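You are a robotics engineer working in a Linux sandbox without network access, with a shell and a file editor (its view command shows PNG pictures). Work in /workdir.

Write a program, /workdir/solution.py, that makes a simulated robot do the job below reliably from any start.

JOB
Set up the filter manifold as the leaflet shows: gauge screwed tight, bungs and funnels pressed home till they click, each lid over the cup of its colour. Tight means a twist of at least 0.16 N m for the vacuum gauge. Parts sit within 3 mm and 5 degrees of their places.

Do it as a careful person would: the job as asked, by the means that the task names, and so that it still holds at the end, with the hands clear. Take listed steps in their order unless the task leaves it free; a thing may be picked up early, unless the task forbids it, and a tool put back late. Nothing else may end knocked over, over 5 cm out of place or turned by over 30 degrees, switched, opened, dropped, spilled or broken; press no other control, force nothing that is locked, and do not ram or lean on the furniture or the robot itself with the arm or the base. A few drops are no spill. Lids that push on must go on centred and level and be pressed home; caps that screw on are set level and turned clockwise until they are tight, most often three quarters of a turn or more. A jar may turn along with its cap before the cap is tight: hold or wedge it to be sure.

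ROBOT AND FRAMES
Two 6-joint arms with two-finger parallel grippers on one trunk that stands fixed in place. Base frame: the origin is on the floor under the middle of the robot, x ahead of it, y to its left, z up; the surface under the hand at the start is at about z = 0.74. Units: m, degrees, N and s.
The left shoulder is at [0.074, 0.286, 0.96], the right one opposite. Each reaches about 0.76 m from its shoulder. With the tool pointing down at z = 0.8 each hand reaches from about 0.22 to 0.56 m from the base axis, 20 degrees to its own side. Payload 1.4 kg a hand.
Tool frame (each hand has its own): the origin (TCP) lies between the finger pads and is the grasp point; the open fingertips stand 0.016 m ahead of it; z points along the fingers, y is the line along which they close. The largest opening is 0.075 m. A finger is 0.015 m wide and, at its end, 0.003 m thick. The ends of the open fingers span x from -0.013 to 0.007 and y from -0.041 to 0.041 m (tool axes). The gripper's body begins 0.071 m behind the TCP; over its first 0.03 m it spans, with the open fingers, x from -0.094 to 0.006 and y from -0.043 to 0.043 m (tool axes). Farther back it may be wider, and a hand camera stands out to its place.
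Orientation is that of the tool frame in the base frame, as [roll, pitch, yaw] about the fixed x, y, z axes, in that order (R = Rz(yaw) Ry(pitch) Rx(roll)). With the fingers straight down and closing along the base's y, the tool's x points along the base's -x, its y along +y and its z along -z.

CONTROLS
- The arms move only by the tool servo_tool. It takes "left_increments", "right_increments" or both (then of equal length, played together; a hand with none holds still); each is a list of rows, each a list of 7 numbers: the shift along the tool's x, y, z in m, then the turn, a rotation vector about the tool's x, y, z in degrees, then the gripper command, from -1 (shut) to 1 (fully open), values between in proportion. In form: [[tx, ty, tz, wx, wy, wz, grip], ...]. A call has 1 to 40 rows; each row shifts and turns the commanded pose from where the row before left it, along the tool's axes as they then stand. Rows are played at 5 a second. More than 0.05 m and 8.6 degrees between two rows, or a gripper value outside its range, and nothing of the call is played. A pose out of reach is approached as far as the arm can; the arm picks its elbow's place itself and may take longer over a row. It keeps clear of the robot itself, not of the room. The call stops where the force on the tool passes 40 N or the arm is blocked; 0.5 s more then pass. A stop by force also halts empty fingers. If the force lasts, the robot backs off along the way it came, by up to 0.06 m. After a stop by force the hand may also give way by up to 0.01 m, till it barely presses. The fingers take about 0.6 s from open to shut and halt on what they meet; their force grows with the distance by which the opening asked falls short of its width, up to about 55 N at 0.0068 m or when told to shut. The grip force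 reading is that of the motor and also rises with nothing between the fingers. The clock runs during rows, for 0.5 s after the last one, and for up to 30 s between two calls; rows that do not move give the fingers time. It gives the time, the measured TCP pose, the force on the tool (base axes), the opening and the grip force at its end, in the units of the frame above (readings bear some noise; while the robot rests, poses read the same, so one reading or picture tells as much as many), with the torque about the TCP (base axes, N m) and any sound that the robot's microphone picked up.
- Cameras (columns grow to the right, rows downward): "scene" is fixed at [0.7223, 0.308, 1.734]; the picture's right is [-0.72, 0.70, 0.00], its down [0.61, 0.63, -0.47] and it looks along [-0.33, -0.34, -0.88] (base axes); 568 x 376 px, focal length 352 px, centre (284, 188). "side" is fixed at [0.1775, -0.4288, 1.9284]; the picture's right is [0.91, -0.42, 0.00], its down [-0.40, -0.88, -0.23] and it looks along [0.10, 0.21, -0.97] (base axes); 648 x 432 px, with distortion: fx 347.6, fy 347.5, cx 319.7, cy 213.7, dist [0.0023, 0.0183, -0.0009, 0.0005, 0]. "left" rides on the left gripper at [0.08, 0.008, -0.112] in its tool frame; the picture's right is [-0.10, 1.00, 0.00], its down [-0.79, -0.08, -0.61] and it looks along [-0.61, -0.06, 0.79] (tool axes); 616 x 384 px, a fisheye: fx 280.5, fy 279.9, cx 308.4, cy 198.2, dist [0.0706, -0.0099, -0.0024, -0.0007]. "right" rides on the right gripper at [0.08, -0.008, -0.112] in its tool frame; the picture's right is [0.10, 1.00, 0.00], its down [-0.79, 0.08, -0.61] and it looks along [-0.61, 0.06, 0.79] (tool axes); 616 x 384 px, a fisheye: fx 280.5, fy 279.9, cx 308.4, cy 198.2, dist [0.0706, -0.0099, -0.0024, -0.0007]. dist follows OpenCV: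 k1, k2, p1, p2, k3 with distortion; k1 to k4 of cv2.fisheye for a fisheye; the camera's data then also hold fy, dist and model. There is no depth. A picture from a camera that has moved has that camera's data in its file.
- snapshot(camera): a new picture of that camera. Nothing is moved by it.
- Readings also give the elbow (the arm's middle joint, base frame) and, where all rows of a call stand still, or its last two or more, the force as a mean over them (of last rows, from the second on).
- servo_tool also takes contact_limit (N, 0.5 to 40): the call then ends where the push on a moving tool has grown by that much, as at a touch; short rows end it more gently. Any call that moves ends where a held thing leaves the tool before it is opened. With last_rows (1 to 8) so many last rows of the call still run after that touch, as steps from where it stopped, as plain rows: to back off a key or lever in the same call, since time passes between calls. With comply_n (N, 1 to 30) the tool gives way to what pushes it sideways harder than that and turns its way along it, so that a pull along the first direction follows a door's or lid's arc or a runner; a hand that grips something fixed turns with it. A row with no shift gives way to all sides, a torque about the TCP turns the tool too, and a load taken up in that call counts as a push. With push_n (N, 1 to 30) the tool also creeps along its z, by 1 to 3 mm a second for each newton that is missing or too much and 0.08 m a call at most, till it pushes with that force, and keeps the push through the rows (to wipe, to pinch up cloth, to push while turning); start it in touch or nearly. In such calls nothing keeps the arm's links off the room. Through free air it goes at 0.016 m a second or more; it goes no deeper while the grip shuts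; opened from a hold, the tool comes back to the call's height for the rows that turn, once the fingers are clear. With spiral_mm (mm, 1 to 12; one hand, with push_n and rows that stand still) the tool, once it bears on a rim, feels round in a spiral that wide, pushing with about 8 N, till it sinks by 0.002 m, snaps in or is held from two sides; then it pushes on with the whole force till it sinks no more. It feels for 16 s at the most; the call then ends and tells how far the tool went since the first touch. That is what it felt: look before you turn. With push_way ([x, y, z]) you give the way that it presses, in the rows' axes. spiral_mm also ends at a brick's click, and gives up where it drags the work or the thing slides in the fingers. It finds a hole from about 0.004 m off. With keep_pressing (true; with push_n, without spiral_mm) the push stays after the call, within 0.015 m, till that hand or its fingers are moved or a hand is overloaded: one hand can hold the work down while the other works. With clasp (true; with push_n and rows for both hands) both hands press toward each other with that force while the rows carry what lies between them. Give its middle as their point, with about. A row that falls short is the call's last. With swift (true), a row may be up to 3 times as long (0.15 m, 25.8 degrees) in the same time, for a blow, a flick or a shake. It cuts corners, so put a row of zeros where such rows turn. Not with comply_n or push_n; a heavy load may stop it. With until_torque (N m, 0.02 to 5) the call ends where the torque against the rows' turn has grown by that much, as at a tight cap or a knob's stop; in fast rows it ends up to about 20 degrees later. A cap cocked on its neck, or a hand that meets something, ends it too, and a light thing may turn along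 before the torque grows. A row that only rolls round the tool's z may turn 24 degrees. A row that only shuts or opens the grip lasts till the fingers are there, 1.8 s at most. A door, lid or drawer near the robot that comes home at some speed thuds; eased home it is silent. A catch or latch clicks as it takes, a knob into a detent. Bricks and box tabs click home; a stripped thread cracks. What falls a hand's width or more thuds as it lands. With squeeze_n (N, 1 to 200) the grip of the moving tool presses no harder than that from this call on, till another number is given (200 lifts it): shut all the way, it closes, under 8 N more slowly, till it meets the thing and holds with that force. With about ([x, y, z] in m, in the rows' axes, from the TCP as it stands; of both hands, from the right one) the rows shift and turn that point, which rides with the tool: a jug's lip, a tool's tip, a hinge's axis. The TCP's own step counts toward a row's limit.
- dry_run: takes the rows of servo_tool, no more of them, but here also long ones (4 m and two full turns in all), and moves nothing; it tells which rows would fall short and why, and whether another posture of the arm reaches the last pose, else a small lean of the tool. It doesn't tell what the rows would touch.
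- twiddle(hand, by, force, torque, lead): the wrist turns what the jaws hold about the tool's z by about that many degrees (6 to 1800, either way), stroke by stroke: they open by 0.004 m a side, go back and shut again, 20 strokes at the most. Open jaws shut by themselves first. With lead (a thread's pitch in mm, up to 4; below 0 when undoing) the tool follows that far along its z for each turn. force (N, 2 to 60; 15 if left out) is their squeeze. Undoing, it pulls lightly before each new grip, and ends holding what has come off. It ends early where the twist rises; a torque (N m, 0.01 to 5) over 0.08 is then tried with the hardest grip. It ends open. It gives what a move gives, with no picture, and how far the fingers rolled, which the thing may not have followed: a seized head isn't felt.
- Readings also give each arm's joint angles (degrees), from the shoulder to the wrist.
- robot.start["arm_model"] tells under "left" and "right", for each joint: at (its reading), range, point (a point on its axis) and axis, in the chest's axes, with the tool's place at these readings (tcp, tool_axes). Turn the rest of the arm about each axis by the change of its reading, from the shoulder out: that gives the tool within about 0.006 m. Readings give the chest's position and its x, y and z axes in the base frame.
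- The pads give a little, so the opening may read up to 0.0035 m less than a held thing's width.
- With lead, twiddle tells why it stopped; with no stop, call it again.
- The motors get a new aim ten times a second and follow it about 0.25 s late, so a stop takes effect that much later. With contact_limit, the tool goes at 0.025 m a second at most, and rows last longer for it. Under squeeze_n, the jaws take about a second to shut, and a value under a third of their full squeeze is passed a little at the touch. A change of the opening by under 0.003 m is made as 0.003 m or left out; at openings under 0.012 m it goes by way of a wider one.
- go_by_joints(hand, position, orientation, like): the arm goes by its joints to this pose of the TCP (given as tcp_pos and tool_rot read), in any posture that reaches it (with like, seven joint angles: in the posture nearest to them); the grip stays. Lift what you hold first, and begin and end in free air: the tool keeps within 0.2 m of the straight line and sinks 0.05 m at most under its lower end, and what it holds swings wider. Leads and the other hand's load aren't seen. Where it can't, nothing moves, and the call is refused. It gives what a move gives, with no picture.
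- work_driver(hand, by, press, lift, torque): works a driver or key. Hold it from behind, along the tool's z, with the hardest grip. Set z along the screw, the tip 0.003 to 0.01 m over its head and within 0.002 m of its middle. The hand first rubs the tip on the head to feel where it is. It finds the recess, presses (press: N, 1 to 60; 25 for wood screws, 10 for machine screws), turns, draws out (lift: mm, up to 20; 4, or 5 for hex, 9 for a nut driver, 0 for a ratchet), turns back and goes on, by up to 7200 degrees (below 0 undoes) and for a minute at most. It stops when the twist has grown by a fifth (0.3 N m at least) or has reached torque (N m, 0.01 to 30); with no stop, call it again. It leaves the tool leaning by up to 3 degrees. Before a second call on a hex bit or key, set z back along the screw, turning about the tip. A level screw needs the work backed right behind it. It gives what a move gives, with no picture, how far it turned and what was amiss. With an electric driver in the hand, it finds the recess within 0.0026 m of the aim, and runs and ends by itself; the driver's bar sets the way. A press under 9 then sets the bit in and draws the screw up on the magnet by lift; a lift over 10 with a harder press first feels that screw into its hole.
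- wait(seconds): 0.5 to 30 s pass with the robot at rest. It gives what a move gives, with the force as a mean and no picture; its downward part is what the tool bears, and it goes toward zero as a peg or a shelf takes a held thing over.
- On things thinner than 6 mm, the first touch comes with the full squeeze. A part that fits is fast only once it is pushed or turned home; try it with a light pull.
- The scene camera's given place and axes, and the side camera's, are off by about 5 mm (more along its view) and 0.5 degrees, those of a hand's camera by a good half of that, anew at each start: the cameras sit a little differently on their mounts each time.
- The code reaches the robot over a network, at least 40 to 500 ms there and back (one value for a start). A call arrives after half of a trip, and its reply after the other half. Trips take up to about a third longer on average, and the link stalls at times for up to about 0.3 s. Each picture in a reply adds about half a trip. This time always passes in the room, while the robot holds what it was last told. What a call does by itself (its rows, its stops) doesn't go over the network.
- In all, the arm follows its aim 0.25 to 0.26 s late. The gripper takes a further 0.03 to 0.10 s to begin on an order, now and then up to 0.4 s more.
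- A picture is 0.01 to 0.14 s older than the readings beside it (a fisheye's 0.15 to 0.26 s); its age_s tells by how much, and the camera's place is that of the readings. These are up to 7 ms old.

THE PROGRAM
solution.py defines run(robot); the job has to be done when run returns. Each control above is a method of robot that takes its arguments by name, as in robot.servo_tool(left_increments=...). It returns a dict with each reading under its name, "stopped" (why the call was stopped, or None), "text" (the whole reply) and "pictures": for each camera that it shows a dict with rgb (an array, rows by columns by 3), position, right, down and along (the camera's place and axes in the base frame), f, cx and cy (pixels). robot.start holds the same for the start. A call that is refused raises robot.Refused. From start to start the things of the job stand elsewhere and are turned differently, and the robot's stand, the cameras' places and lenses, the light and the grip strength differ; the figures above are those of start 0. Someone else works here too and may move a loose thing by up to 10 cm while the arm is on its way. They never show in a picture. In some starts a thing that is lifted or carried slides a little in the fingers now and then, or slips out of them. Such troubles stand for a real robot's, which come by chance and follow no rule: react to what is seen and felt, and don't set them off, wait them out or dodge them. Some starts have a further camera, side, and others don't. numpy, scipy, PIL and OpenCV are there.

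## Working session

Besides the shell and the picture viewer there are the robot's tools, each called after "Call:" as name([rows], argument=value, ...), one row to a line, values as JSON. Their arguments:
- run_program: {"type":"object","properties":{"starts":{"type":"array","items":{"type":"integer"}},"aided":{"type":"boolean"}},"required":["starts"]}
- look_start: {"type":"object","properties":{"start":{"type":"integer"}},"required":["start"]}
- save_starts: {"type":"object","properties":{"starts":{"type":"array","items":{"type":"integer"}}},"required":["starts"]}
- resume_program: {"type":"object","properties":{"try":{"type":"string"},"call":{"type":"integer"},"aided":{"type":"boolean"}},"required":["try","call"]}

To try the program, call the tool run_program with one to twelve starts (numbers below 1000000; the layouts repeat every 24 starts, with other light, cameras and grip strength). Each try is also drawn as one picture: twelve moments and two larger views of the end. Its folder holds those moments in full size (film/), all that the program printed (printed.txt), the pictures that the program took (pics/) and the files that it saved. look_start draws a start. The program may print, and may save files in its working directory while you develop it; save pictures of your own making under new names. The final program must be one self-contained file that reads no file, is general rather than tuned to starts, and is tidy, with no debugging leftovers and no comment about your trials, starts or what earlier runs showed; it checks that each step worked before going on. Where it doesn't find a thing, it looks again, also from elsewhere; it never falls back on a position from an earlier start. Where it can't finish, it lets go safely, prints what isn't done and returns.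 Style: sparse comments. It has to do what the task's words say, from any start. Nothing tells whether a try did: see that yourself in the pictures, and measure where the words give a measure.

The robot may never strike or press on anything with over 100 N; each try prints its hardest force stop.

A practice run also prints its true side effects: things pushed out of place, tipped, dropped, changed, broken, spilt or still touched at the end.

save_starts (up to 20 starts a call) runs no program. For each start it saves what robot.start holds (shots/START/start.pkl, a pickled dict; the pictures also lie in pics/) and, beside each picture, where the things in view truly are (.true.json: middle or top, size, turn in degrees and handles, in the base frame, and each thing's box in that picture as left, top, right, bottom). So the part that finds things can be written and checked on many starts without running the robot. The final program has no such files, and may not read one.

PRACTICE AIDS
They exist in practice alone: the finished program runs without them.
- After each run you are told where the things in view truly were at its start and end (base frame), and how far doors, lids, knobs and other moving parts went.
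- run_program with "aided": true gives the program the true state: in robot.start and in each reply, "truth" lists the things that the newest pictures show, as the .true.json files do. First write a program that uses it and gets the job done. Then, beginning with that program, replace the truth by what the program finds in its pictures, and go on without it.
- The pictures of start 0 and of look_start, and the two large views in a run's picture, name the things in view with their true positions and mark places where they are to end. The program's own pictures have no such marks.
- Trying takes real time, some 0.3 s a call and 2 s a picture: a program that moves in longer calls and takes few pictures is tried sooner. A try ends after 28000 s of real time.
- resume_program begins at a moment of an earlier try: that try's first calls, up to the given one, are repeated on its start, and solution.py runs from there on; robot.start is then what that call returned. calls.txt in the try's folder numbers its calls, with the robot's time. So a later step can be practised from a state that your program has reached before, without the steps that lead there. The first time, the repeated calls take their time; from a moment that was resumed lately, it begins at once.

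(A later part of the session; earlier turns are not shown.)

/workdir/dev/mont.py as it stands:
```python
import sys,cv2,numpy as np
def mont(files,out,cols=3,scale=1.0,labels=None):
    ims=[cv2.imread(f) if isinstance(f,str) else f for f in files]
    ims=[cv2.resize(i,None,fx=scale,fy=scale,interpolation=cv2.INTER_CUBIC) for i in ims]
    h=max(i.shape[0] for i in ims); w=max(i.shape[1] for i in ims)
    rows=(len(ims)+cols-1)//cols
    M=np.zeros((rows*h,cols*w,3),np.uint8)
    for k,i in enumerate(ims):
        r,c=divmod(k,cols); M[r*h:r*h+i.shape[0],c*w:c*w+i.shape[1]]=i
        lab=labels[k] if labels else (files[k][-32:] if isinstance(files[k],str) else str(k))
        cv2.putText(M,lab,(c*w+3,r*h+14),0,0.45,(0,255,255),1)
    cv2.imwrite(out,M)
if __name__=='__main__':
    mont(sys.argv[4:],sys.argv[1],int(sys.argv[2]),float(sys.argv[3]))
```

```bash
cd /workdir && cat src/c_view.py src/d_arm.py
```

```text
# ---------------------------------------------------------------- pictures and outline fitting

LENS_RIM = 62
PAINTS = ("red", "green", "blue", "brown", "amber", "cream", "black", "white", "speckled", "slate")
ON_TABLE = [10, 10, 0, 0, 0, 10]


class View:
    """A picture with its camera's pose and lens."""

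    def __init__(self, picture):
        self.rgb = np.asarray(picture["rgb"], np.uint8)
        self.p = np.array(picture["position"], float)
        u, _, v = np.linalg.svd(np.array([picture[k] for k in ("right", "down", "along")]).T)
        self.R = u @ v
        self.focal = np.array([picture["f"], picture.get("fy", picture["f"])])
        self.centre = np.array([picture["cx"], picture["cy"]])
        self.dist = np.array(picture.get("dist", np.zeros(5)), float)
        self.fisheye = picture.get("model") == "fisheye"
        self.free = np.ones(self.rgb.shape[:2], np.uint8)
        self.noise = 0.5 + float(np.percentile(norm(slopes(self.rgb[:150, 100:-100])[0]), 30))
        self.paints = None

    def radius(self, theta):
        k = self.dist
        if self.fisheye:
            t = np.minimum(theta, 1.5) ** 2
            return theta * (1 + t * (k[0] + t * (k[1] + t * (k[2] + t * k[3]))))
        r = np.tan(np.minimum(theta, 1.3))
        t = np.minimum(r, 1.3) ** 2
        return r * (1 + t * (k[0] + t * (k[1] + t * k[4])))

    def project(self, points):
        v = (points - self.p) @ self.R
        r = np.hypot(v[..., 0], v[..., 1]) + 1e-12
        return v[..., :2] * (self.radius(np.arctan2(r, v[..., 2])) / r)[..., None] * self.focal + self.centre

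    def rays(self, pixels):
        xy = (pixels - self.centre) / self.focal
        table = np.linspace(0, 1.5, 600)
        theta = np.interp(norm(xy), self.radius(table), table)[..., None]
        return np.concatenate([unit(xy) * np.sin(theta), np.cos(theta)], -1) @ self.R.T

    def on_level(self, pixels, z):
        rays = self.rays(pixels)
        return self.p + rays * (z - self.p[2]) / np.minimum(rays[..., 2:], -1e-3)

    def shows(self, points):
        return sample(self.free, self.project(points), cv2.INTER_NEAREST) > 0

    def cover(self, body):
        """Marks what the body hides as not shown."""
        height, width = self.free.shape
        pixels = np.stack(np.meshgrid(np.arange(2, width, 4), np.arange(2, height, 4)), -1) - 0.5
        rays = self.rays(pixels)
        hidden = body.hides(self.p + rays.reshape(-1, 3), self.p, 0.0012).reshape(pixels.shape[:2])
        hidden |= angle(rays, self.R[:, 2]) > LENS_RIM
        self.free = (cv2.resize(hidden.astype(np.float32), (width, height)) < 0.3).astype(np.uint8)

    def painted(self, paint, points):
        if self.paints is None:
            self.paints = classify(self.rgb, self.arm.white)
        return sample(self.paints, self.project(points), cv2.INTER_NEAREST) >> PAINTS.index(paint) & 1

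    def edge_strength(self, pixels, normals, grain, how):
        """Gradients across and along the edges, in units of the noise; bright grain is filled in first."""
        size = np.array(self.free.shape[::-1])
        low = np.clip(pixels.min((0, 1)) - 6 - grain, 0, size - 8).astype(int)
        high = np.clip(pixels.max((0, 1)) + 7 + grain, low + 8, size).astype(int)
        patch = self.rgb[low[1]:high[1], low[0]:high[0]]
        if grain:
            patch = cv2.morphologyEx(patch, cv2.MORPH_OPEN, cv2.getStructuringElement(cv2.MORPH_ELLIPSE, (grain, grain)))
        gx, gy = (sample(g, pixels - low, how) for g in slopes(patch))
        nx, ny = (normals / self.noise).astype(np.float32).T[:, :, None, None]
        return [np.sqrt(np.einsum("ijk,ijk->ij", g, g)) for g in (gx * nx + gy * ny, gy * nx - gx * ny)]


def slopes(rgb):
    """Gradients of brightness and of two colour differences."""
    mix = np.float32([[0.33, 0.34, 0.33], [0.8, -0.8, 0], [-0.5, -0.5, 1.0]])
    image = cv2.GaussianBlur(cv2.transform(rgb.astype(np.float32), mix), (0, 0), 0.7)
    return cv2.Scharr(image, -1, 1, 0, scale=1 / 32), cv2.Scharr(image, -1, 0, 1, scale=1 / 32)


def classify(rgb, white):
    """One bit for each of the paints, with the table's colour taken as white."""
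    image = (rgb / white).astype(np.float32)
    hue, tint, light = cv2.split(cv2.cvtColor(cv2.GaussianBlur(image, (0, 0), 1), cv2.COLOR_RGB2HSV))

    def hued(low, high, least, most=1.0):
        return ((hue - low) % 360 < high - low) & (tint > least) & (tint <= most) & (light > 0.15)

    corners = cv2.cornerMinEigenVal(image.mean(2), 5) > 0.035 ** 2
    masks = [hued(-18, 6.5, 0.3), hued(115, 165, 0.22), hued(203, 235, 0.36), hued(6.5, 21, 0.3), hued(22, 46, 0.3),
             hued(22, 65, 0.055, 0.22) & (light > 0.5), (light < 0.42) & (tint < 0.4), (light > 0.6) & (tint < 0.1),
             corners & (tint < 0.12) & (light > 0.25), hued(190, 240, 0.07, 0.36) & (light < 0.9)]
    return sum(mask.astype(np.uint16) << bit for bit, mask in enumerate(masks))


def sample(image, pixels, how=cv2.INTER_LINEAR):
    shape = pixels.shape[:-1] + image.shape[2:]
    if pixels.size == 0:
        return np.zeros(shape, image.dtype)
    table = pixels.astype(np.float32).reshape(len(pixels) if pixels.ndim > 2 else 1, -1, 2)
    return cv2.remap(image, table, None, how).reshape(shape)


class Outline:
    """The edge points of some bodies that a view shows; they move as one rigid thing."""

    def __init__(self, view, bodies, others=(), solid=True):
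        self.view = view
        points, tangents = (np.concatenate(a) for a in zip(*(b.edges(view.p) for b in bodies)))
        seen = np.ones(len(points), bool)
        for body in bodies if solid else ():
            seen[seen] = ~body.hides(points[seen], view.p, -0.0004)
        self.possible = max(seen.sum(), 1)
        seen[seen] = view.shows(points[seen])
        for body in others:
            seen[seen] = ~body.hides(points[seen], view.p, 0.0012)
        self.grain = 2 * round(0.85 / norm(view.p - bodies[0].p)) + 1 if bodies[0].kind == "disc" else 0
        self.points, self.tangents = points[seen], tangents[seen]
        self.pixels = view.project(self.points)
        along = unit(view.project(self.points + 1e-4 * self.tangents) - self.pixels)
        self.normals = along[:, ::-1] * [1, -1]

    def scores(self, shifts):
        """How well the outline lies on edges after each shift in space."""
        pick = slice(None, None, len(self.points) // 130 + 1)
        pixels = self.view.project(self.points[pick, None] + shifts)
        across, along = self.view.edge_strength(pixels, self.normals[pick], self.grain, cv2.INTER_LINEAR)
        strength = np.maximum(across - along, 0)
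        return np.mean(strength / (strength + 5), 0)

    def match(self, reach):
        """Offsets along the normals to the likeliest edges, with a weight for each."""
        steps = np.arange(-reach - 0.5, reach + 0.6, 0.5)
        pixels = self.pixels[:, None] + steps[:, None] * self.normals[:, None]
        across, along = self.view.edge_strength(pixels, self.normals, self.grain, cv2.INTER_CUBIC)
        before, here, after = across[:, :-2], across[:, 1:-1], across[:, 2:]
        strength = np.maximum(here - along[:, 1:-1] - 0.7, 0) * ((here > before) & (here >= after))
        strength = strength / (strength + 3)
        best = np.argmax(strength * np.exp(-(steps[1:-1] / reach) ** 2), 1)
        a, b, c, weight = (v[np.arange(len(best)), best] for v in (before, here, after, strength))
        return steps[best + 1] + np.clip(0.25 * (c - a) / (2 * b - a - c + 1e-6), -0.25, 0.25), weight

    def jacobian(self, pivot):
        """Change of the offsets with a shift and with a turn about the pivot."""
        moved = self.view.project(self.points[:, None] + 1e-5 * np.eye(3)) - self.pixels[:, None]
        shift = np.einsum("nij,nj->ni", moved, self.normals) / 1e-5
        return np.concatenate([shift, np.cross(self.points - pivot, shift)], 1)


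    def equations(self, reach):
        offsets, weights = self.match(reach)
        return offsets, weights / (1 + (2.5 * offsets / reach) ** 2)


def grid(reach, step):
    steps = np.arange(-round(reach / step), round(reach / step) + 1) * step
    return np.stack(np.meshgrid(steps, steps, [0.0]), -1).reshape(-1, 3)


def outlines(views, bodies, others=(), solid=True):
    found = [Outline(view, bodies, others, solid) for view in views]
    return [outline for outline in found if len(outline.points) > 12]


def slide(views, bodies, others, shifts, solid=True):
    """Gives the bodies the best of the shifts and returns its score."""
    found = outlines(views, bodies, others, solid)
    if not found:
        return 0.0
    shares = np.array([len(o.points) / o.possible for o in found])
    scores = shares @ [o.scores(shifts) for o in found] / (shares.sum() + 0.15)
    for body in bodies:
        body.move(shifts[scores.argmax()])
    return scores.max()


def fit(views, bodies, others, spread, frame=np.eye(3), pivot=None, solid=True):
    """Moves the bodies as one onto their edges and returns the share of edge points that agree.

    The spread tells how far they may be off: mm along the frame's axes, then degrees about them.
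    """
    basis = np.kron(np.eye(2), frame) * np.multiply(spread, np.repeat([0.001, np.radians(1)], 3))
    pivot = bodies[0].middle if pivot is None else pivot
    total, quality = np.zeros(6), 0.0
    for reach in (3, 3, 2, 1.5, 1.5):
        found = outlines(views, bodies, others, solid)
        if not found:
            return 0.0
        offsets, weights = (np.concatenate(a) for a in zip(*(o.equations(reach) for o in found)))
        J = np.concatenate([o.jacobian(pivot) for o in found]) @ basis
        step = np.linalg.solve((J.T * weights) @ J + np.eye(6), (J.T * weights) @ offsets - total)
        total += step
        shift, rotation = (basis @ step).reshape(2, 3)
        for body in bodies:
            body.move(shift, spin(rotation), pivot)
        pivot = pivot + shift
        quality = np.mean((np.abs(offsets) < 0.9) & (weights > 0.12))
    return quality


# ---------------------------------------------------------------- arms

# How far the readings may be off: joint zeros and play (degrees), sag (degrees per m of lever),
# and the seats of the camera and of the shoulder (m, radians).
ZERO_SPREAD = np.array([0.6, 0.6, 0.6, 2.5, 2.5, 2.5])
PLAY_SPREAD = np.array([0.1, 0.05, 0.05, 0.12, 0.12, 0.12])
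SAG, SAG_SPREAD = np.array([0, 0.5, 0.5, 5, 4, 0]), np.array([0, 0.8, 0.8, 2.5, 3, 0])
MOUNT_SPREAD = np.repeat([0.0003, 0.003], 3)
BASE_SPREAD = np.array([0.008, 0.005, 0.003, 0.005, 0.017, 0])
HAND_MASS_AT = np.array([-0.04, 0, -0.12])


class Trouble(Exception):
    """A step did not go as planned."""


class Arm:
    """One arm; poses and joint angles are the true ones, with the readings' errors taken out."""

    def __init__(self, robot, hand):
        self.robot, self.hand = robot, hand
        self.reply = robot.start
        self.grip = 2 * self.gap / OPEN - 1
        self.errors = np.zeros((4, 6))
        self.held = self.white = None
        view = View(robot.snapshot(camera=hand)["pictures"][hand])
        p, R = self.read_pose()
        self.mount = (view.p - p) @ R, R.T @ view.R

    @property
    def gap(self):
        return self.reply[self.hand + "_finger_gap"]

    @property
    def force(self):
        return np.array(self.reply[self.hand + "_ft_force"])

    def read_pose(self):
        return (np.array(self.reply[self.hand + "_tcp_pos"]),
                Rotation.from_euler("xyz", self.reply[self.hand + "_tool_rot"], degrees=True).as_matrix())

    def read_joints(self):
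        return ik(self.hand, *self.read_pose())[0]

    def levers(self, q):
        p, R, points, axes = chain(self.hand, q)
        return np.cross((p + R @ HAND_MASS_AT)[..., None, :] - points, axes)[..., 2]

    def bias(self, q):
        return ZERO_SPREAD * self.errors[0] + (SAG + SAG_SPREAD * self.errors[1]) * self.levers(q)

    def base(self):
        shift, rotation = (BASE_SPREAD * self.errors[3]).reshape(2, 3)
        R = spin(rotation)
        return shoulder(self.hand) + shift - R @ shoulder(self.hand), R

    def chain(self, q):
        shift, B = self.base()
        p, R, points, axes = chain(self.hand, q)
        return p @ B.T + shift, B @ R, points @ B.T + shift, axes @ B.T

    def fk(self, q):
        return self.chain(q)[:2]

    def ik(self, p, R):
        shift, B = self.base()
        return ik(self.hand, (p - shift) @ B, B.T @ R)

    @property
    def joints(self):
        q = self.read_joints()
        return q + self.bias(q)

    @property
    def pose(self):
        return self.fk(self.joints)

    def place_view(self, view):
        """Sets the view's pose; returns its change with the arm's errors and with the view's joint play."""
        p, R, points, axes = self.chain(view.joints + self.bias(view.joints) + PLAY_SPREAD * view.play)
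        shift, rotation = (MOUNT_SPREAD * self.errors[2]).reshape(2, 3)
        view.p, view.R = p + R @ (shift + spin(rotation) @ self.mount[0]), R @ spin(rotation) @ self.mount[1]
        joint = np.radians(np.concatenate([np.cross(axes, view.p - points), axes], 1).T)
        mount = np.block([[R, -skew(view.p - p) @ R], [0 * R, R]])
        base = np.block([[np.eye(3), -skew(view.p - points[0])], [0 * R, np.eye(3)]])
        sag = joint * SAG_SPREAD * self.levers(view.joints)
        return np.hstack([joint * ZERO_SPREAD, sag, mount * MOUNT_SPREAD, base * BASE_SPREAD]), joint * PLAY_SPREAD

    def view_of(self, picture):
        view = View(picture)
        view.arm, view.joints, view.play = self, self.read_joints(), np.zeros(6)
        self.place_view(view)
        return view

    def snapshot(self):
        return self.view_of(self.robot.snapshot(camera=self.hand)["pictures"][self.hand])

    def look(self):
        view = self.snapshot()
        view.cover(Body("hand", *self.pose, shape=gripper(self.gap)))
        return view

    def find_mount(self, views):
        """Places the camera on the hand by the outline of the open fingers."""
        fingers = Body("hand", np.zeros(3), np.eye(3), shape=gripper(OPEN))
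        for view in views:
            view.p, view.R = self.mount
        slide(views, [fingers], (), grid(0.01, 0.0005) @ self.mount[1].T, solid=False)
        for _ in range(2):
            fit(views, [fingers], (), [2, 2, 2, 0.05, 0.05, 0.05], pivot=np.zeros(3), solid=False)
        views[0].cover(fingers)
        self.mount = (self.mount[0] - fingers.p) @ fingers.R, fingers.R.T @ self.mount[1]
        for view in views:
            view.free = views[0].free
            self.place_view(view)

    def find_white(self, views):
        spots = grid(0.2, 0.01) * [1, 2, 0] + [0.45, -0.25, TABLE]
        self.white = np.median(np.concatenate([sample(v.rgb, v.project(spots[v.shows(spots)])) for v in views]), 0)

    def servo(self, rows, **options):
        for first in range(0, len(rows), 40):
            chunk = [[*map(float, row), float(np.clip(self.grip, -1, 1))] for row in rows[first:first + 40]]
            self.reply = self.robot.servo_tool(**{self.hand + "_increments": chunk}, **options)
            if self.reply["stopped"]:
                break
        return self.reply["stopped"]

    def rest(self, count=1, **options):
        return self.servo(np.zeros((count, 6)), **options)

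    def set_gap(self, gap, **options):
        self.grip = 2 * gap / OPEN - 1
        self.rest(**options)

    def follow(self, path, step=0.045, **options):
        """Goes through the joint angles of the path, by at most step a row."""
        knots = np.concatenate([[self.joints], path])
        fine = blend(knots, np.linspace(0, len(knots) - 1, 20 * len(knots)))
        p, R = self.fk(fine)
        twist = np.degrees(norm(rotvec(R[:-1].transpose(0, 2, 1) @ R[1:])))
        effort = np.cumsum(np.r_[0, np.maximum(norm(np.diff(p, axis=0)) / step, twist / 7.8) + 1e-9])
        q = blend(fine, np.interp(np.linspace(0, effort[-1], int(effort[-1]) + 2), effort, np.arange(len(fine))))
        p, R, _, _ = chain(self.hand, q - self.bias(q - self.bias(q)))
        rows = np.hstack([np.einsum("nji,nj->ni", R[:-1], np.diff(p, axis=0)),
                          np.degrees(rotvec(R[:-1].transpose(0, 2, 1) @ R[1:]))])
        return self.servo(np.vstack([rows, np.zeros(6)]), **options)

    def line(self, p, R=None, step=0.02, **options):
        """Goes straight to a pose."""
        here, facing = self.pose
        shares = np.linspace(0, 1, 9)[1:, None]
        turns = spin(shares * rotvec(facing.T @ (facing if R is None else R)))
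        return self.follow(self.ik(here + shares * (p - here), facing @ turns)[0], step, **options)

    def settle(self, p, R, within=0.0006):
        """Makes up for the joints' friction."""
        for _ in range(4):
            here, facing = self.pose
            if norm(p - here) < within and norm(rotvec(facing.T @ R)) < 15 * within:
                break
            self.line(p, R, 0.008)


def blend(rows, at):
    return np.stack([np.interp(at, np.arange(len(rows)), column) for column in np.transpose(rows)], -1)
```

```bash
cd /workdir && cat src/e_calib.py src/f_detect.py
```

```text
# ---------------------------------------------------------------- calibration

class Bundle:
    """Finds the arms' errors from features that several hand pictures share."""

    def __init__(self, arms, views):
        self.arms, self.views = arms, views
        sift = cv2.SIFT_create(700, contrastThreshold=0.025, enable_precise_upscale=True)
        rays, looks = [], []
        for view in views:
            keys, look = sift.detectAndCompute(cv2.cvtColor(view.rgb, cv2.COLOR_RGB2GRAY),
                                               cv2.erode(view.free, np.ones((9, 9), np.uint8)))
            look = np.zeros((0, 128), np.float32) if look is None else look
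            rays.append(view.rays(np.reshape([key.pt for key in keys], (-1, 2))) @ view.R)
            looks.append(np.sqrt(look / look.sum(1, keepdims=True)))
        self.rays = np.concatenate(rays)
        self.owner = np.repeat(np.arange(len(views)), [len(r) for r in rays])
        firsts = np.searchsorted(self.owner, np.arange(len(views)))
        self.pairs = np.concatenate([alike(looks[i], looks[j]) + firsts[[i, j]]
                                     for i in range(len(views)) for j in range(i)])

    def sights(self):
        """Origin and direction of every feature's ray."""
        p, R = np.array([v.p for v in self.views]), np.array([v.R for v in self.views])
        return p[self.owner], np.einsum("nij,nj->ni", R[self.owner], self.rays)

    def link(self, tolerance, chained):
        """Makes landmarks of the matches that agree with the present poses."""
        origins, rays = self.sights()
        a, b = self.pairs.T
        base = origins[a] - origins[b]
        sweep = np.cross(rays[b], base)
        nearness = np.clip(np.sum(np.cross(rays[a], rays[b]) * sweep, 1) / (norm(sweep) ** 2 + 1e-12), 0, 8)
        good = norm(unit(rays[a] + nearness[:, None] * base) - rays[b]) < tolerance
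        a, b, nearness = a[good], b[good], nearness[good]
        if chained:
            label = connected_components(sparse.coo_matrix((np.ones(len(a)), (a, b)), (len(rays),) * 2), False)[1]
            self.seen = np.nonzero(np.bincount(label)[label] >= 3)[0]
            labels, firsts, self.mark = np.unique(label[self.seen], return_index=True, return_inverse=True)
            anchors, self.nearness = self.seen[firsts], np.array([np.median(nearness[label[a] == k]) for k in labels])
        else:
            self.seen, self.mark = np.r_[a, b], np.tile(np.arange(len(a)), 2)
            anchors, self.nearness = a, nearness
        self.origins, self.ways = origins[anchors], rays[anchors]

    def step(self, scale, more):
        """One Gauss-Newton step; more holds further normal equations on the views' poses."""
        origins, rays = (a[self.seen] for a in self.sights())
        mark, count, marks = self.mark, len(self.seen), len(self.ways)
        base = self.origins[mark] - origins
        toward = self.ways[mark] + self.nearness[mark, None] * base
        self.misses = unit(toward) - rays
        weight = 1 / np.hypot(scale, norm(self.misses))[:, None, None]
        across = (np.eye(3) - unit(toward)[:, :, None] * unit(toward)[:, None]) / norm(toward)[:, None, None]
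        first = unit(np.cross(self.ways, [0.3, 0.5, 0.81]))
        second = np.cross(self.ways, first)
        by_view = weight * np.concatenate([-across * self.nearness[mark, None, None], skew(rays)], 2)
        by_mark = weight * across @ np.stack([first[mark], second[mark], base], 2)
        blocks = np.tile(np.diag([1, 1, 0.5]), (marks, 1, 1))
        np.add.at(blocks, mark, by_mark.transpose(0, 2, 1) @ by_mark)
        self.doubt = np.linalg.inv(blocks)
        doubt = sparse.bsr_matrix((self.doubt, np.arange(marks), np.arange(marks + 1)))
        A = sparse.bsr_matrix((by_view, self.owner[self.seen], np.arange(count + 1)), (3 * count, 6 * len(self.views)))
        B = sparse.bsr_matrix((by_mark, mark, np.arange(count + 1)), (3 * count, 3 * marks))
        wanted, mixed = -(weight[:, 0] * self.misses).ravel(), A.T @ B
        moves = self.move_views((A.T @ A - mixed @ doubt @ mixed.T).toarray() + more[0],
                                A.T @ wanted - mixed @ (doubt @ (B.T @ wanted)) + more[1])
        change = (doubt @ (B.T @ wanted - mixed.T @ moves)).reshape(-1, 3)
        self.ways = unit(self.ways + change[:, :1] * first + change[:, 1:2] * second)
        self.nearness = np.clip(self.nearness + change[:, 2], 0, 12)

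    def move_views(self, H, g):
        each = self.arms[0].errors.size
        shared = each * len(self.arms)
        T = np.zeros((6 * len(self.views), shared + 6 * len(self.views)))
        for i, view in enumerate(self.views):
            rows, first = slice(6 * i, 6 * i + 6), each * self.arms.index(view.arm)
            T[rows, first:first + each], T[:, shared:][rows, rows] = view.arm.place_view(view)
        unknowns = [row for arm in self.arms for row in arm.errors] + [view.play for view in self.views]
        step = np.linalg.solve(T.T @ H @ T + np.eye(T.shape[1]), T.T @ g - np.ravel(unknowns))
        for unknown, change in zip(unknowns, step.reshape(-1, 6)):
            unknown += change
        for view in self.views:
            view.arm.place_view(view)
        return T @ step

    def solve(self, sightings=()):
        """Sightings are pairs of a view and a standing part that was found in this view alone."""
        sightings = [(self.views.index(view), unit(body.middle - view.p) @ view.R, TABLE + body.shape.middle[2],
                      f"{body.colour} {body.kind}") for view, body in sightings]
        for tolerance, chained, scales in ((0.25, False, (0.1, 0.1, 0.05, 0.05, 0.02, 0.02, 0.01, 0.01, 0.005)),
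                                           (0.03, False, (0.01, 0.005, 0.003, 0.003)),
                                           (0.006, True, (0.01, 0.005, 0.003, 0.003, 0.003))):
            self.link(tolerance, chained)
            for scale in scales:
                self.step(scale, self.ties(sightings, scale / 5) if sightings else (0, 0))

    def ties(self, sightings, scale):
        """Normal equations that draw the sightings of each part together."""
        owner, rays, heights, names = map(np.array, zip(*sightings))
        origins = np.array([self.views[i].p for i in owner])
        rays = np.array([self.views[i].R @ ray for i, ray in zip(owner, rays)])
        rays *= ((heights - origins[:, 2]) / rays[:, 2])[:, None]
        spots, J = origins + rays, np.zeros((len(rays), 3, len(self.views), 6))
        for row, i, ray in zip(J, owner, rays):
            row[:, i] = (np.eye(3) - np.outer(ray / ray[2], Z)) @ np.hstack([np.eye(3), -skew(ray)])
        J, apart = J.reshape(len(rays), 3, -1), norm(spots[:, None] - spots)
        same = (names[:, None] == names) & (owner[:, None] != owner) & (apart < 0.006 + 2 * scale)
        weights = same / (scale ** 2 + apart ** 2) * 4 / (1 + same.sum(0) + same.sum(1)[:, None])
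        pulled = np.tensordot(np.diag(weights.sum(0)) - weights, J, 1)
        return np.tensordot(J, pulled, ([0, 1], [0, 1])), -np.tensordot(spots, pulled, 2)

    def landmarks(self):
        """The points that are well fixed in space."""
        agreeing = np.bincount(self.mark, norm(self.misses) < 0.003)
        good = (agreeing >= 3) & (np.sqrt(self.doubt[:, 2, 2]) < 0.006 * self.nearness ** 2)
        return self.origins[good] + self.ways[good] / self.nearness[good, None]


def alike(a, b):
    """Index pairs of descriptors that are each other's clear favourite."""
    if min(len(a), len(b)) < 2:
        return np.zeros((0, 2), int)
    distance = 1 - a @ b.T
    rows, best = np.arange(len(a)), distance.argmin(1)
    least, runner_up = np.partition(distance, 1, axis=1)[:, :2].T
    good = (distance.argmin(0)[best] == rows) & (least < 0.5 * runner_up) & (least < 0.07)
    return np.c_[rows, best][good & (good.sum() >= 6)]


def without(bodies, *left_out):
    return [body for body in bodies if body not in left_out]


def best_views(views, body, count):
    """The nearest views that show most of a body."""
    points = body.p + body.shape.corners @ body.R.T
    worth = np.array([view.shows(points).mean() ** 2 / norm(view.p - body.middle) for view in views])
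    return [views[i] for i in np.argsort(-worth)[:count] if worth[i] > 0.4 * worth.max()]


def calibrate(arms, views):
    for arm in arms:
        own = [view for view in views if view.arm is arm]
        arm.find_mount(own)
        arm.find_white(own)
    bundle = Bundle(arms, views)
    bundle.solve()
    kinds = [("gauge", None), ("bung", None), ("support", None), ("disc", None)] + [("lid", c) for c in COLOURS]
    bundle.solve([(view, body) for view in views for kind, colour in kinds
                  for body in detect([view], kind, colour, count=3, tilts=[0], spread=[10, 10, 6, 1, 1, 0])
                  if body.quality > 0.42])
    return bundle.landmarks()


# ---------------------------------------------------------------- finding things

CELL = 0.004
BENCH = np.stack(np.meshgrid(np.arange(0.1, 0.9, CELL), np.arange(-1.0, 0.5, CELL), [TABLE]), -1)[:, :, 0]
# For each kind: the paint that gives it away, that paint's height and radius, and the tilts at which it rests.
LOOKS = {"gauge": ("black", 0.027, 0.026, (0, 180, 52, 90)), "bung": ("brown", 0.02, 0.018, (0, 180, 71, 90)),
         "support": ("cream", 0.04, 0.024, (0, 58, 90, 180)), "disc": ("speckled", 0.009, 0.018, (0,)),
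         "funnel": ("amber", 0.03, 0.028, (90, 0, 180)), "lid": (None, 0.012, 0.026, (0, 138, 180)),
         "rack": ("slate", 0.025, 0.06, (0,))}


def paint_map(views, paint, height, radius):
    """For each cell of the bench, how much of this paint the views show round it at that height."""
    points = BENCH + height * Z
    total, weight = np.zeros((2, *BENCH.shape[:2]), np.float32)
    for view in views:
        steepness = (view.p[2] - points[..., 2]) / norm(points - view.p)
        rows, columns = (np.nonzero(np.any(steepness > 0.42, axis))[0] for axis in (1, 0))
        window = np.ix_(rows, columns)
        share = view.shows(points[window]) * np.maximum(steepness[window] - 0.42, 0) ** 2
        total[window] += share * view.painted(paint, points[window])
        weight[window] += share
    inner, outer = (cv2.GaussianBlur(total / (weight + 0.002), (0, 0), k * radius / CELL) for k in (0.65, 1.6))
    return inner - 0.7 * outer


def peaks(values, count):
    tops = np.argwhere((values == cv2.dilate(values, np.ones((9, 9), np.uint8))) & (values > 0.05))
    return [BENCH[i, j] for i, j in sorted(tops, key=lambda top: -values[tuple(top)])[:count]]


def resting(kind, spot, tilt=0, yaw=0, colour=None):
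    """A body on the table with its middle over the spot."""
    shape, R = SHAPES[kind], turn(2, yaw) @ turn(1, tilt)
    return Body(kind, flat(spot - R @ shape.middle) + (TABLE - np.min(shape.corners @ R[2])) * Z, R, colour)


def paint_share(views, body, others):
    shares = []
    for paint, points in body.shape.paints.items():
        points, hits, count = body.p + points @ body.R.T, 0, 0
        for view in views:
            seen = view.shows(points)
            for cover in [body, *others]:
                seen[seen] = ~cover.hides(points[seen], view.p, -0.0004)
            hits, count = hits + view.painted(paint or body.colour, points[seen]).sum(), count + seen.sum()
        if count > 3:
            shares.append(hits / count)
    return np.sqrt(np.mean(shares) * np.min(shares)) if shares else 0.0


def rate(views, body, others):
    """How sure it is that the body is there, from 0 to 1."""
    edges = slide(views, [body], others, np.zeros((1, 3)))
    return edges * min(1.0, 0.1 + 1.2 * paint_share(views, body, others))


def identify(views, kind, spot, colour, others, tilts, spread=ON_TABLE):
    """The likeliest pose of a part near the spot."""
    views = best_views(views, resting(kind, spot), 3)
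    guesses = []
    for tilt in tilts:
        bodies = [resting(kind, spot, tilt, yaw, colour) for yaw in range(0, 360, 15 if tilt % 180 else 360)]
        for body in bodies:
            body.quality = slide(views[:2], [body], others, grid(0.016 if tilt else 0.024, 0.002))
            body.quality *= 0.1 + paint_share(views[:2], body, others)
        for body in sorted(bodies, key=lambda b: -b.quality)[:3]:
            fit(views, [body], others, spread)
            body.quality = rate(views, body, others) * (1 if tilt == tilts[0] else 0.9)
            guesses.append(body)
        if max(body.quality for body in guesses) > SURE[kind]:
            break
    return max(guesses, key=lambda b: b.quality)


SURE = dict.fromkeys(LOOKS, 0.9)


def detect(views, kind, colour=None, others=(), count=5, tilts=None, spread=ON_TABLE):
    paint, height, radius, all_tilts = LOOKS[kind]
    return [identify(views, kind, spot, colour, others, tilts or all_tilts, spread)
            for spot in peaks(paint_map(views, paint or colour, height, radius), count)]
```

```bash
cd /workdir && cat dev/lib.py dev/rec.py dev/exp_base.py dev/e1.py dev/e2.py
```

```text
import glob,sys,pickle,time,os
sys.path.insert(0,'/workdir/dev')
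from mont import mont
for _f in sorted(glob.glob('/workdir/src/*.py')): exec(compile(open(_f).read(),_f,'exec'))
np.set_printoptions(precision=4,suppress=True,linewidth=200)
def draw(view,bodies,others=(),size=400,pad=12,pts=None):
    o=Outline(view,bodies,others); u=o.pixels if len(o.pixels) else view.project(np.array([b.middle for b in bodies]))
    lo=u.min(0)-pad; hi=u.max(0)+pad; c=(lo+hi)/2; w=max((hi-lo).max(),40); s=size/w
    M=np.array([[s,0,size/2-s*c[0]],[0,s,size/2-s*c[1]]]); im=cv2.warpAffine(view.rgb,M,(size,size),flags=cv2.INTER_CUBIC)[...,::-1].copy()
    if len(o.pixels):
        off,wt=o.match(1.5)
        for p,f,k in zip(o.pixels,off,wt): cv2.circle(im,tuple(((M@[*p,1])*16).round().astype(int).tolist()),18,(0,255,0) if abs(f)<.8 and k>.15 else (255,0,255),-1,cv2.LINE_AA,4)
    return im[::-1,::-1].copy() if view.fisheye else im
def calls(run):
    out=[]; f=open(f'/workdir/runs/{run}/calls.pkl','rb')
    while True:
        try: out.append(pickle.load(f))
        except EOFError: break
    files=sorted((x for x in glob.glob(f'/workdir/runs/{run}/pics/*.png') if not os.path.basename(x).startswith('000')),key=lambda x:int(os.path.basename(x).split('_')[0]))
    snaps=[c for c in out if c[0]=='snapshot']
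    for c,x in zip(snaps,files): c[2]['pictures'][c[1]['camera']]['file']=x
    return out
def pic(c):
    p=dict(c[2]['pictures'][c[1]['camera']]); p['rgb']=cv2.imread(p['file'])[...,::-1].copy(); return p
def survey(run,n=20):
    C=calls(run); snaps=[c for c in C if c[0]=='snapshot']; it=iter(snaps)
    rb=type('R',(),dict(start=C[0][2],snapshot=lambda s,camera:{'pictures':{camera:pic(next(it))}}))()
    arms={h:Arm(rb,h) for h in SIDE}; views=[]; last=C[0][2]
    for c in C[3:]:
        if c[0]=='snapshot':
            a=arms[c[1]['camera']]; a.reply=last; views.append(a.view_of(pic(c)))
            if len(views)==n: break
        else: last=c[2]
    for a in arms.values(): a.find_mount([v for v in views if v.arm is a]); a.reply=last
    T={}
    for c in [C[0]]+snaps[:n+2]:
        for t in c[2].get('truth') or []:
            if not any(k[0]==t['name'] and norm(np.subtract(k[1],t['centre']))<.01 for k in T): T[t['name'],tuple(t['centre'])]=t
    return list(arms.values()),views,list(T.values())


import pickle, time as _time
LOG=open('log.txt','w'); v=np.array
np.set_printoptions(precision=4,suppress=True,linewidth=200)
def log(*a): print(*a,file=LOG,flush=True)
class Rec:
    def __init__(s,robot): s.r=robot;s.Refused=robot.Refused;s.start=s.last=robot.start;s.n=0;s.f=open('calls.pkl','wb');s.truth=robot.start.get('truth');s.put('start',{},robot.start)
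    def put(s,n,k,r):
        r=dict(r); r['pictures']={c:{a:b for a,b in p.items() if a!='rgb'} for c,p in (r.get('pictures') or {}).items()}
        pickle.dump((n,k,r),s.f); s.f.flush()
    def __getattr__(s,n):
        def f(**k):
            s.n+=1
            r=getattr(s.r,n)(**k)
            if 'time' in r: s.last=r
            if n=='snapshot': s.truth=r.get('truth')
            s.put(n,k,r)
            return r
        return f
def rep(a,tag):
    r=a.reply;h=a.hand;p,R=a.pose
    t=[l for l in r['text'].splitlines() if not l.startswith(('left','right_','right joints','chest','time'))]
    log(a.robot.n,tag,'t',r['time'],'p',(p*1000).round(1),'yaw %.0f pitch %.1f'%(heading(R[:,1])-90,angle(R[:,2],-Z)),'F',r[h+'_ft_force'],'M',r[h+'_moment'],'gap',r[h+'_finger_gap'],r[h+'_grasp_force'],' | '.join(t))
def truth(a,name):
    T=[t for t in a.robot.truth or [] if name in t['name']]
    if T: t=min(T,key=lambda t:norm(t['centre']-a.pose[0])); log('    truth',t['name'],t['centre'],t['yaw'],t['tilt'])
def show(view,bodies,tag,others=()):
    im=cv2.resize(view.rgb[...,::-1],None,fx=2,fy=2,interpolation=cv2.INTER_CUBIC)
    for b in bodies:
        for u in Outline(view,[b],without(bodies,b)).pixels: cv2.circle(im,tuple(((u*2+.5)*16).round().astype(int).tolist()),14,(255,0,255),-1,cv2.LINE_AA,4)
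    cv2.imwrite('fit_%03d_%s.png'%(view.arm.robot.n,tag),im[20:560,300:940])
def go(a,p,R):
    q,m=a.ik(v(p),R); assert m>0,(p,q); a.follow([q])
def park(a): go(a,[.25,.52*SIDE[a.hand],1.0],tool(45*SIDE[a.hand],0))
def begin(robot,cal='009_start0'):
    rb=Rec(robot); arms=[Arm(rb,h) for h in SIDE]; C=pickle.load(open(f'/workdir/dev/cal_{cal}.pkl','rb'))[0]
    for a in arms: a.errors,a.mount,a.white=C[a.hand]
    return rb,*arms
def inhand(a,view):
    p,R=a.pose; b=a.held.at(p+R@a.held.p,R@a.held.R); q=fit([view],[b],(),[2,.5,2,1,3,1],R,p); a.held=b.at((b.p-p)@R,R.T@b.R)
    log('    inhand',(a.held.p*1000).round(1),'phi %.1f side %.1f q %.2f'%(np.degrees(np.arctan2(-a.held.axis[0],-a.held.axis[2])),57*a.held.axis[1],q)); return b
def pick(a,b,R,h,d,sq,gap=.075):
    tcp=lambda:b.p+b.axis*h-R[:,2]*d
    a.grip=2*gap/OPEN-1; go(a,flat(tcp())+.93*Z,R); a.line(tcp()+.05*Z+.01*R[:,0]*0)
    for dz in (.025,0):
        w=a.look(); slide([w],[b],(),grid(.014,.001)); q=fit([w],[b],(),[5,5,1,0,0,10]); log('    seen',(b.middle*1000).round(1),round(q,2)); a.line(tcp()+dz*Z,R,.012)
    a.settle(tcp(),R); rep(a,'at'); a.set_gap(0,squeeze_n=sq); rep(a,'shut'); p,R2=a.pose; a.held=b.at((b.p-p)@R2*[1,0,1],R2.T@b.R)
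    inhand(a,a.look()); a.line(flat(p)+.93*Z); w=a.look(); show(w,[inhand(a,w)],'held'); truth(a,b.kind)
def aim(a,W,x,z,yaw,phi,lifts=(.02,.008,.004)):
    """foot of the held part over local x of the manifold, entrance at height z"""
    M=W[0]
    def target(dz):
        R=tool(yaw,phi); R=align(R@a.held.axis,Z)@R; return M.p+M.R@[x/1e3,0,z+dz]-R@a.held.p,R
    p,R=target(lifts[0]); go(a,flat(p)+max(.93,p[2]+.02)*Z,R); a.line(p,R)
    for dz in lifts[1:]+lifts[-1:]:
        w=a.look(); b=inhand(a,w); slide([w],W,[b],grid(.008,.001)); q=fit([w],W,[b],[3,3,1.5,.15,.15,1],pivot=M.p+M.R@[x/1e3,0,z]); log('    off',((b.p-M.p-M.R@[x/1e3,0,z])*1000).round(1),'M',(M.p*1000).round(1),round(q,2))
        a.settle(*target(dz))
    show(w,W+[b],'aim'); rep(a,'aimed')
def leave(a,name):
    a.set_gap(min(.075,a.gap+.012)); a.line(a.pose[0]+.04*Z); a.look(); truth(a,name); truth(a,'manifold'); a.line(flat(a.pose[0])+max(.93,a.pose[0][2])*Z)
def run(robot):
    rb,l,r=begin(robot); park(l); W=[Body('manifold',[.489,-.293,.74],turn(2,-90))]
    pick(r,resting('gauge',v([.345,-.579,0])),tool(-45,0),.027,.002,30)
    aim(r,W,124.5,.07,100,0)
    z=r.pose[0]
    for k in range(1,9):
        r.line(z-k*.002*Z,tool(100,0)); rep(r,'down')
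        if r.pose[0][2]-(z[2]-k*.002)>.002: break
    r.rest(10,push_n=6,spiral_mm=3); rep(r,'spiral'); inhand(r,r.look())
    for k in range(4):
        r.servo([[0,0,0,0,0,8]]*6,push_n=4,until_torque=.3); rep(r,'turn'); r.look(); truth(r,'manifold')
    p=r.pose[0]; r.line(p+.003*Z,step=.002); rep(r,'pull');r.line(p+.006*Z,step=.002); rep(r,'pull'); r.rest(10,push_n=4); rep(r,'back')
    for i in range(2):
        r.reply=rb.twiddle(hand='right',by=720,force=20,torque=.25,lead=1.3); rep(r,'twiddle'); r.look(); truth(r,'manifold')
    leave(r,'x'); r.grip=1; go(r,[.43,-.42,.88],tool(0,45)); r.line(v([.43,-.42,.83])); show(r.look(),W,'side'); r.line(v([.43,-.42,.93]))
    pick(r,resting('bung',v([.367,-.242,0])),tool(0,0),.022,.008,40,.06)
    aim(r,W,49.5,.08,0,0); z=r.pose[0]
    for k in range(1,14):
        r.line(z-k*.002*Z,tool(0,0)); rep(r,'down')
        if r.pose[0][2]-(z[2]-k*.002)>.002: break
    r.look(); truth(r,'bung')
    for f in (5,10,15,20,28): r.rest(6,push_n=f); rep(r,'push%d'%f); inhand(r,r.look()); truth(r,'bung')
    leave(r,'bung'); M=W[0]; W.append(Body('bung',M.p+M.R@[.0495,0,.064],M.R))
    pick(r,resting('support',v([.296,-.707,0])),tool(-60,15),.043,.002,25)
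    aim(r,W,49.5,.092,0,15); z,R=r.pose
    for k in range(1,14):
        r.line(z-k*.003*Z,R); rep(r,'down')
        if r.pose[0][2]-(z[2]-k*.003)>.002: break
    r.look(); truth(r,'support')
    for f in (5,15): r.rest(6,push_n=f,push_way=(-R[2]).tolist()); rep(r,'push%d'%f); inhand(r,r.look()); truth(r,'support')
    leave(r,'support')
SURVEY = ((-55, 0.24, 0.98, 0, 0), (-55, 0.42, 0.96, 20, 10), (-38, 0.53, 1.0, 0, 30), (-25, 0.42, 0.95, -70, 15),
          (-8, 0.51, 0.97, 0, 22), (21, 0.53, 1.0, -25, 35), (10, 0.43, 0.95, 80, 10), (-5, 0.38, 0.96, 0, 0),
          (25, 0.27, 0.95, 0, -5), (-15, 0.25, 0.99, 0, 5))
def polar(hand,azimuth,radius,z,yaw,pitch):
    return flat(shoulder(hand))+turn(2,azimuth)@[radius,0,z],tool(azimuth+yaw,pitch)
def run(robot):
    rb=Rec(robot); arms=[Arm(rb,h) for h in SIDE]
    def park(a): a.follow([ik(a.hand,*polar(a.hand,49*SIDE[a.hand],.29,1.0,0,0))[0]])
    park(arms[1])
    for a in arms:
        for s in SURVEY[::-SIDE[a.hand]]:
            q,m=ik(a.hand,*polar(a.hand,*s)); a.follow([q]); a.snapshot(); log(s,m,(a.pose[0]-fk(a.hand,q)[0])*1000,a.reply['stopped'])
        park(a)
```

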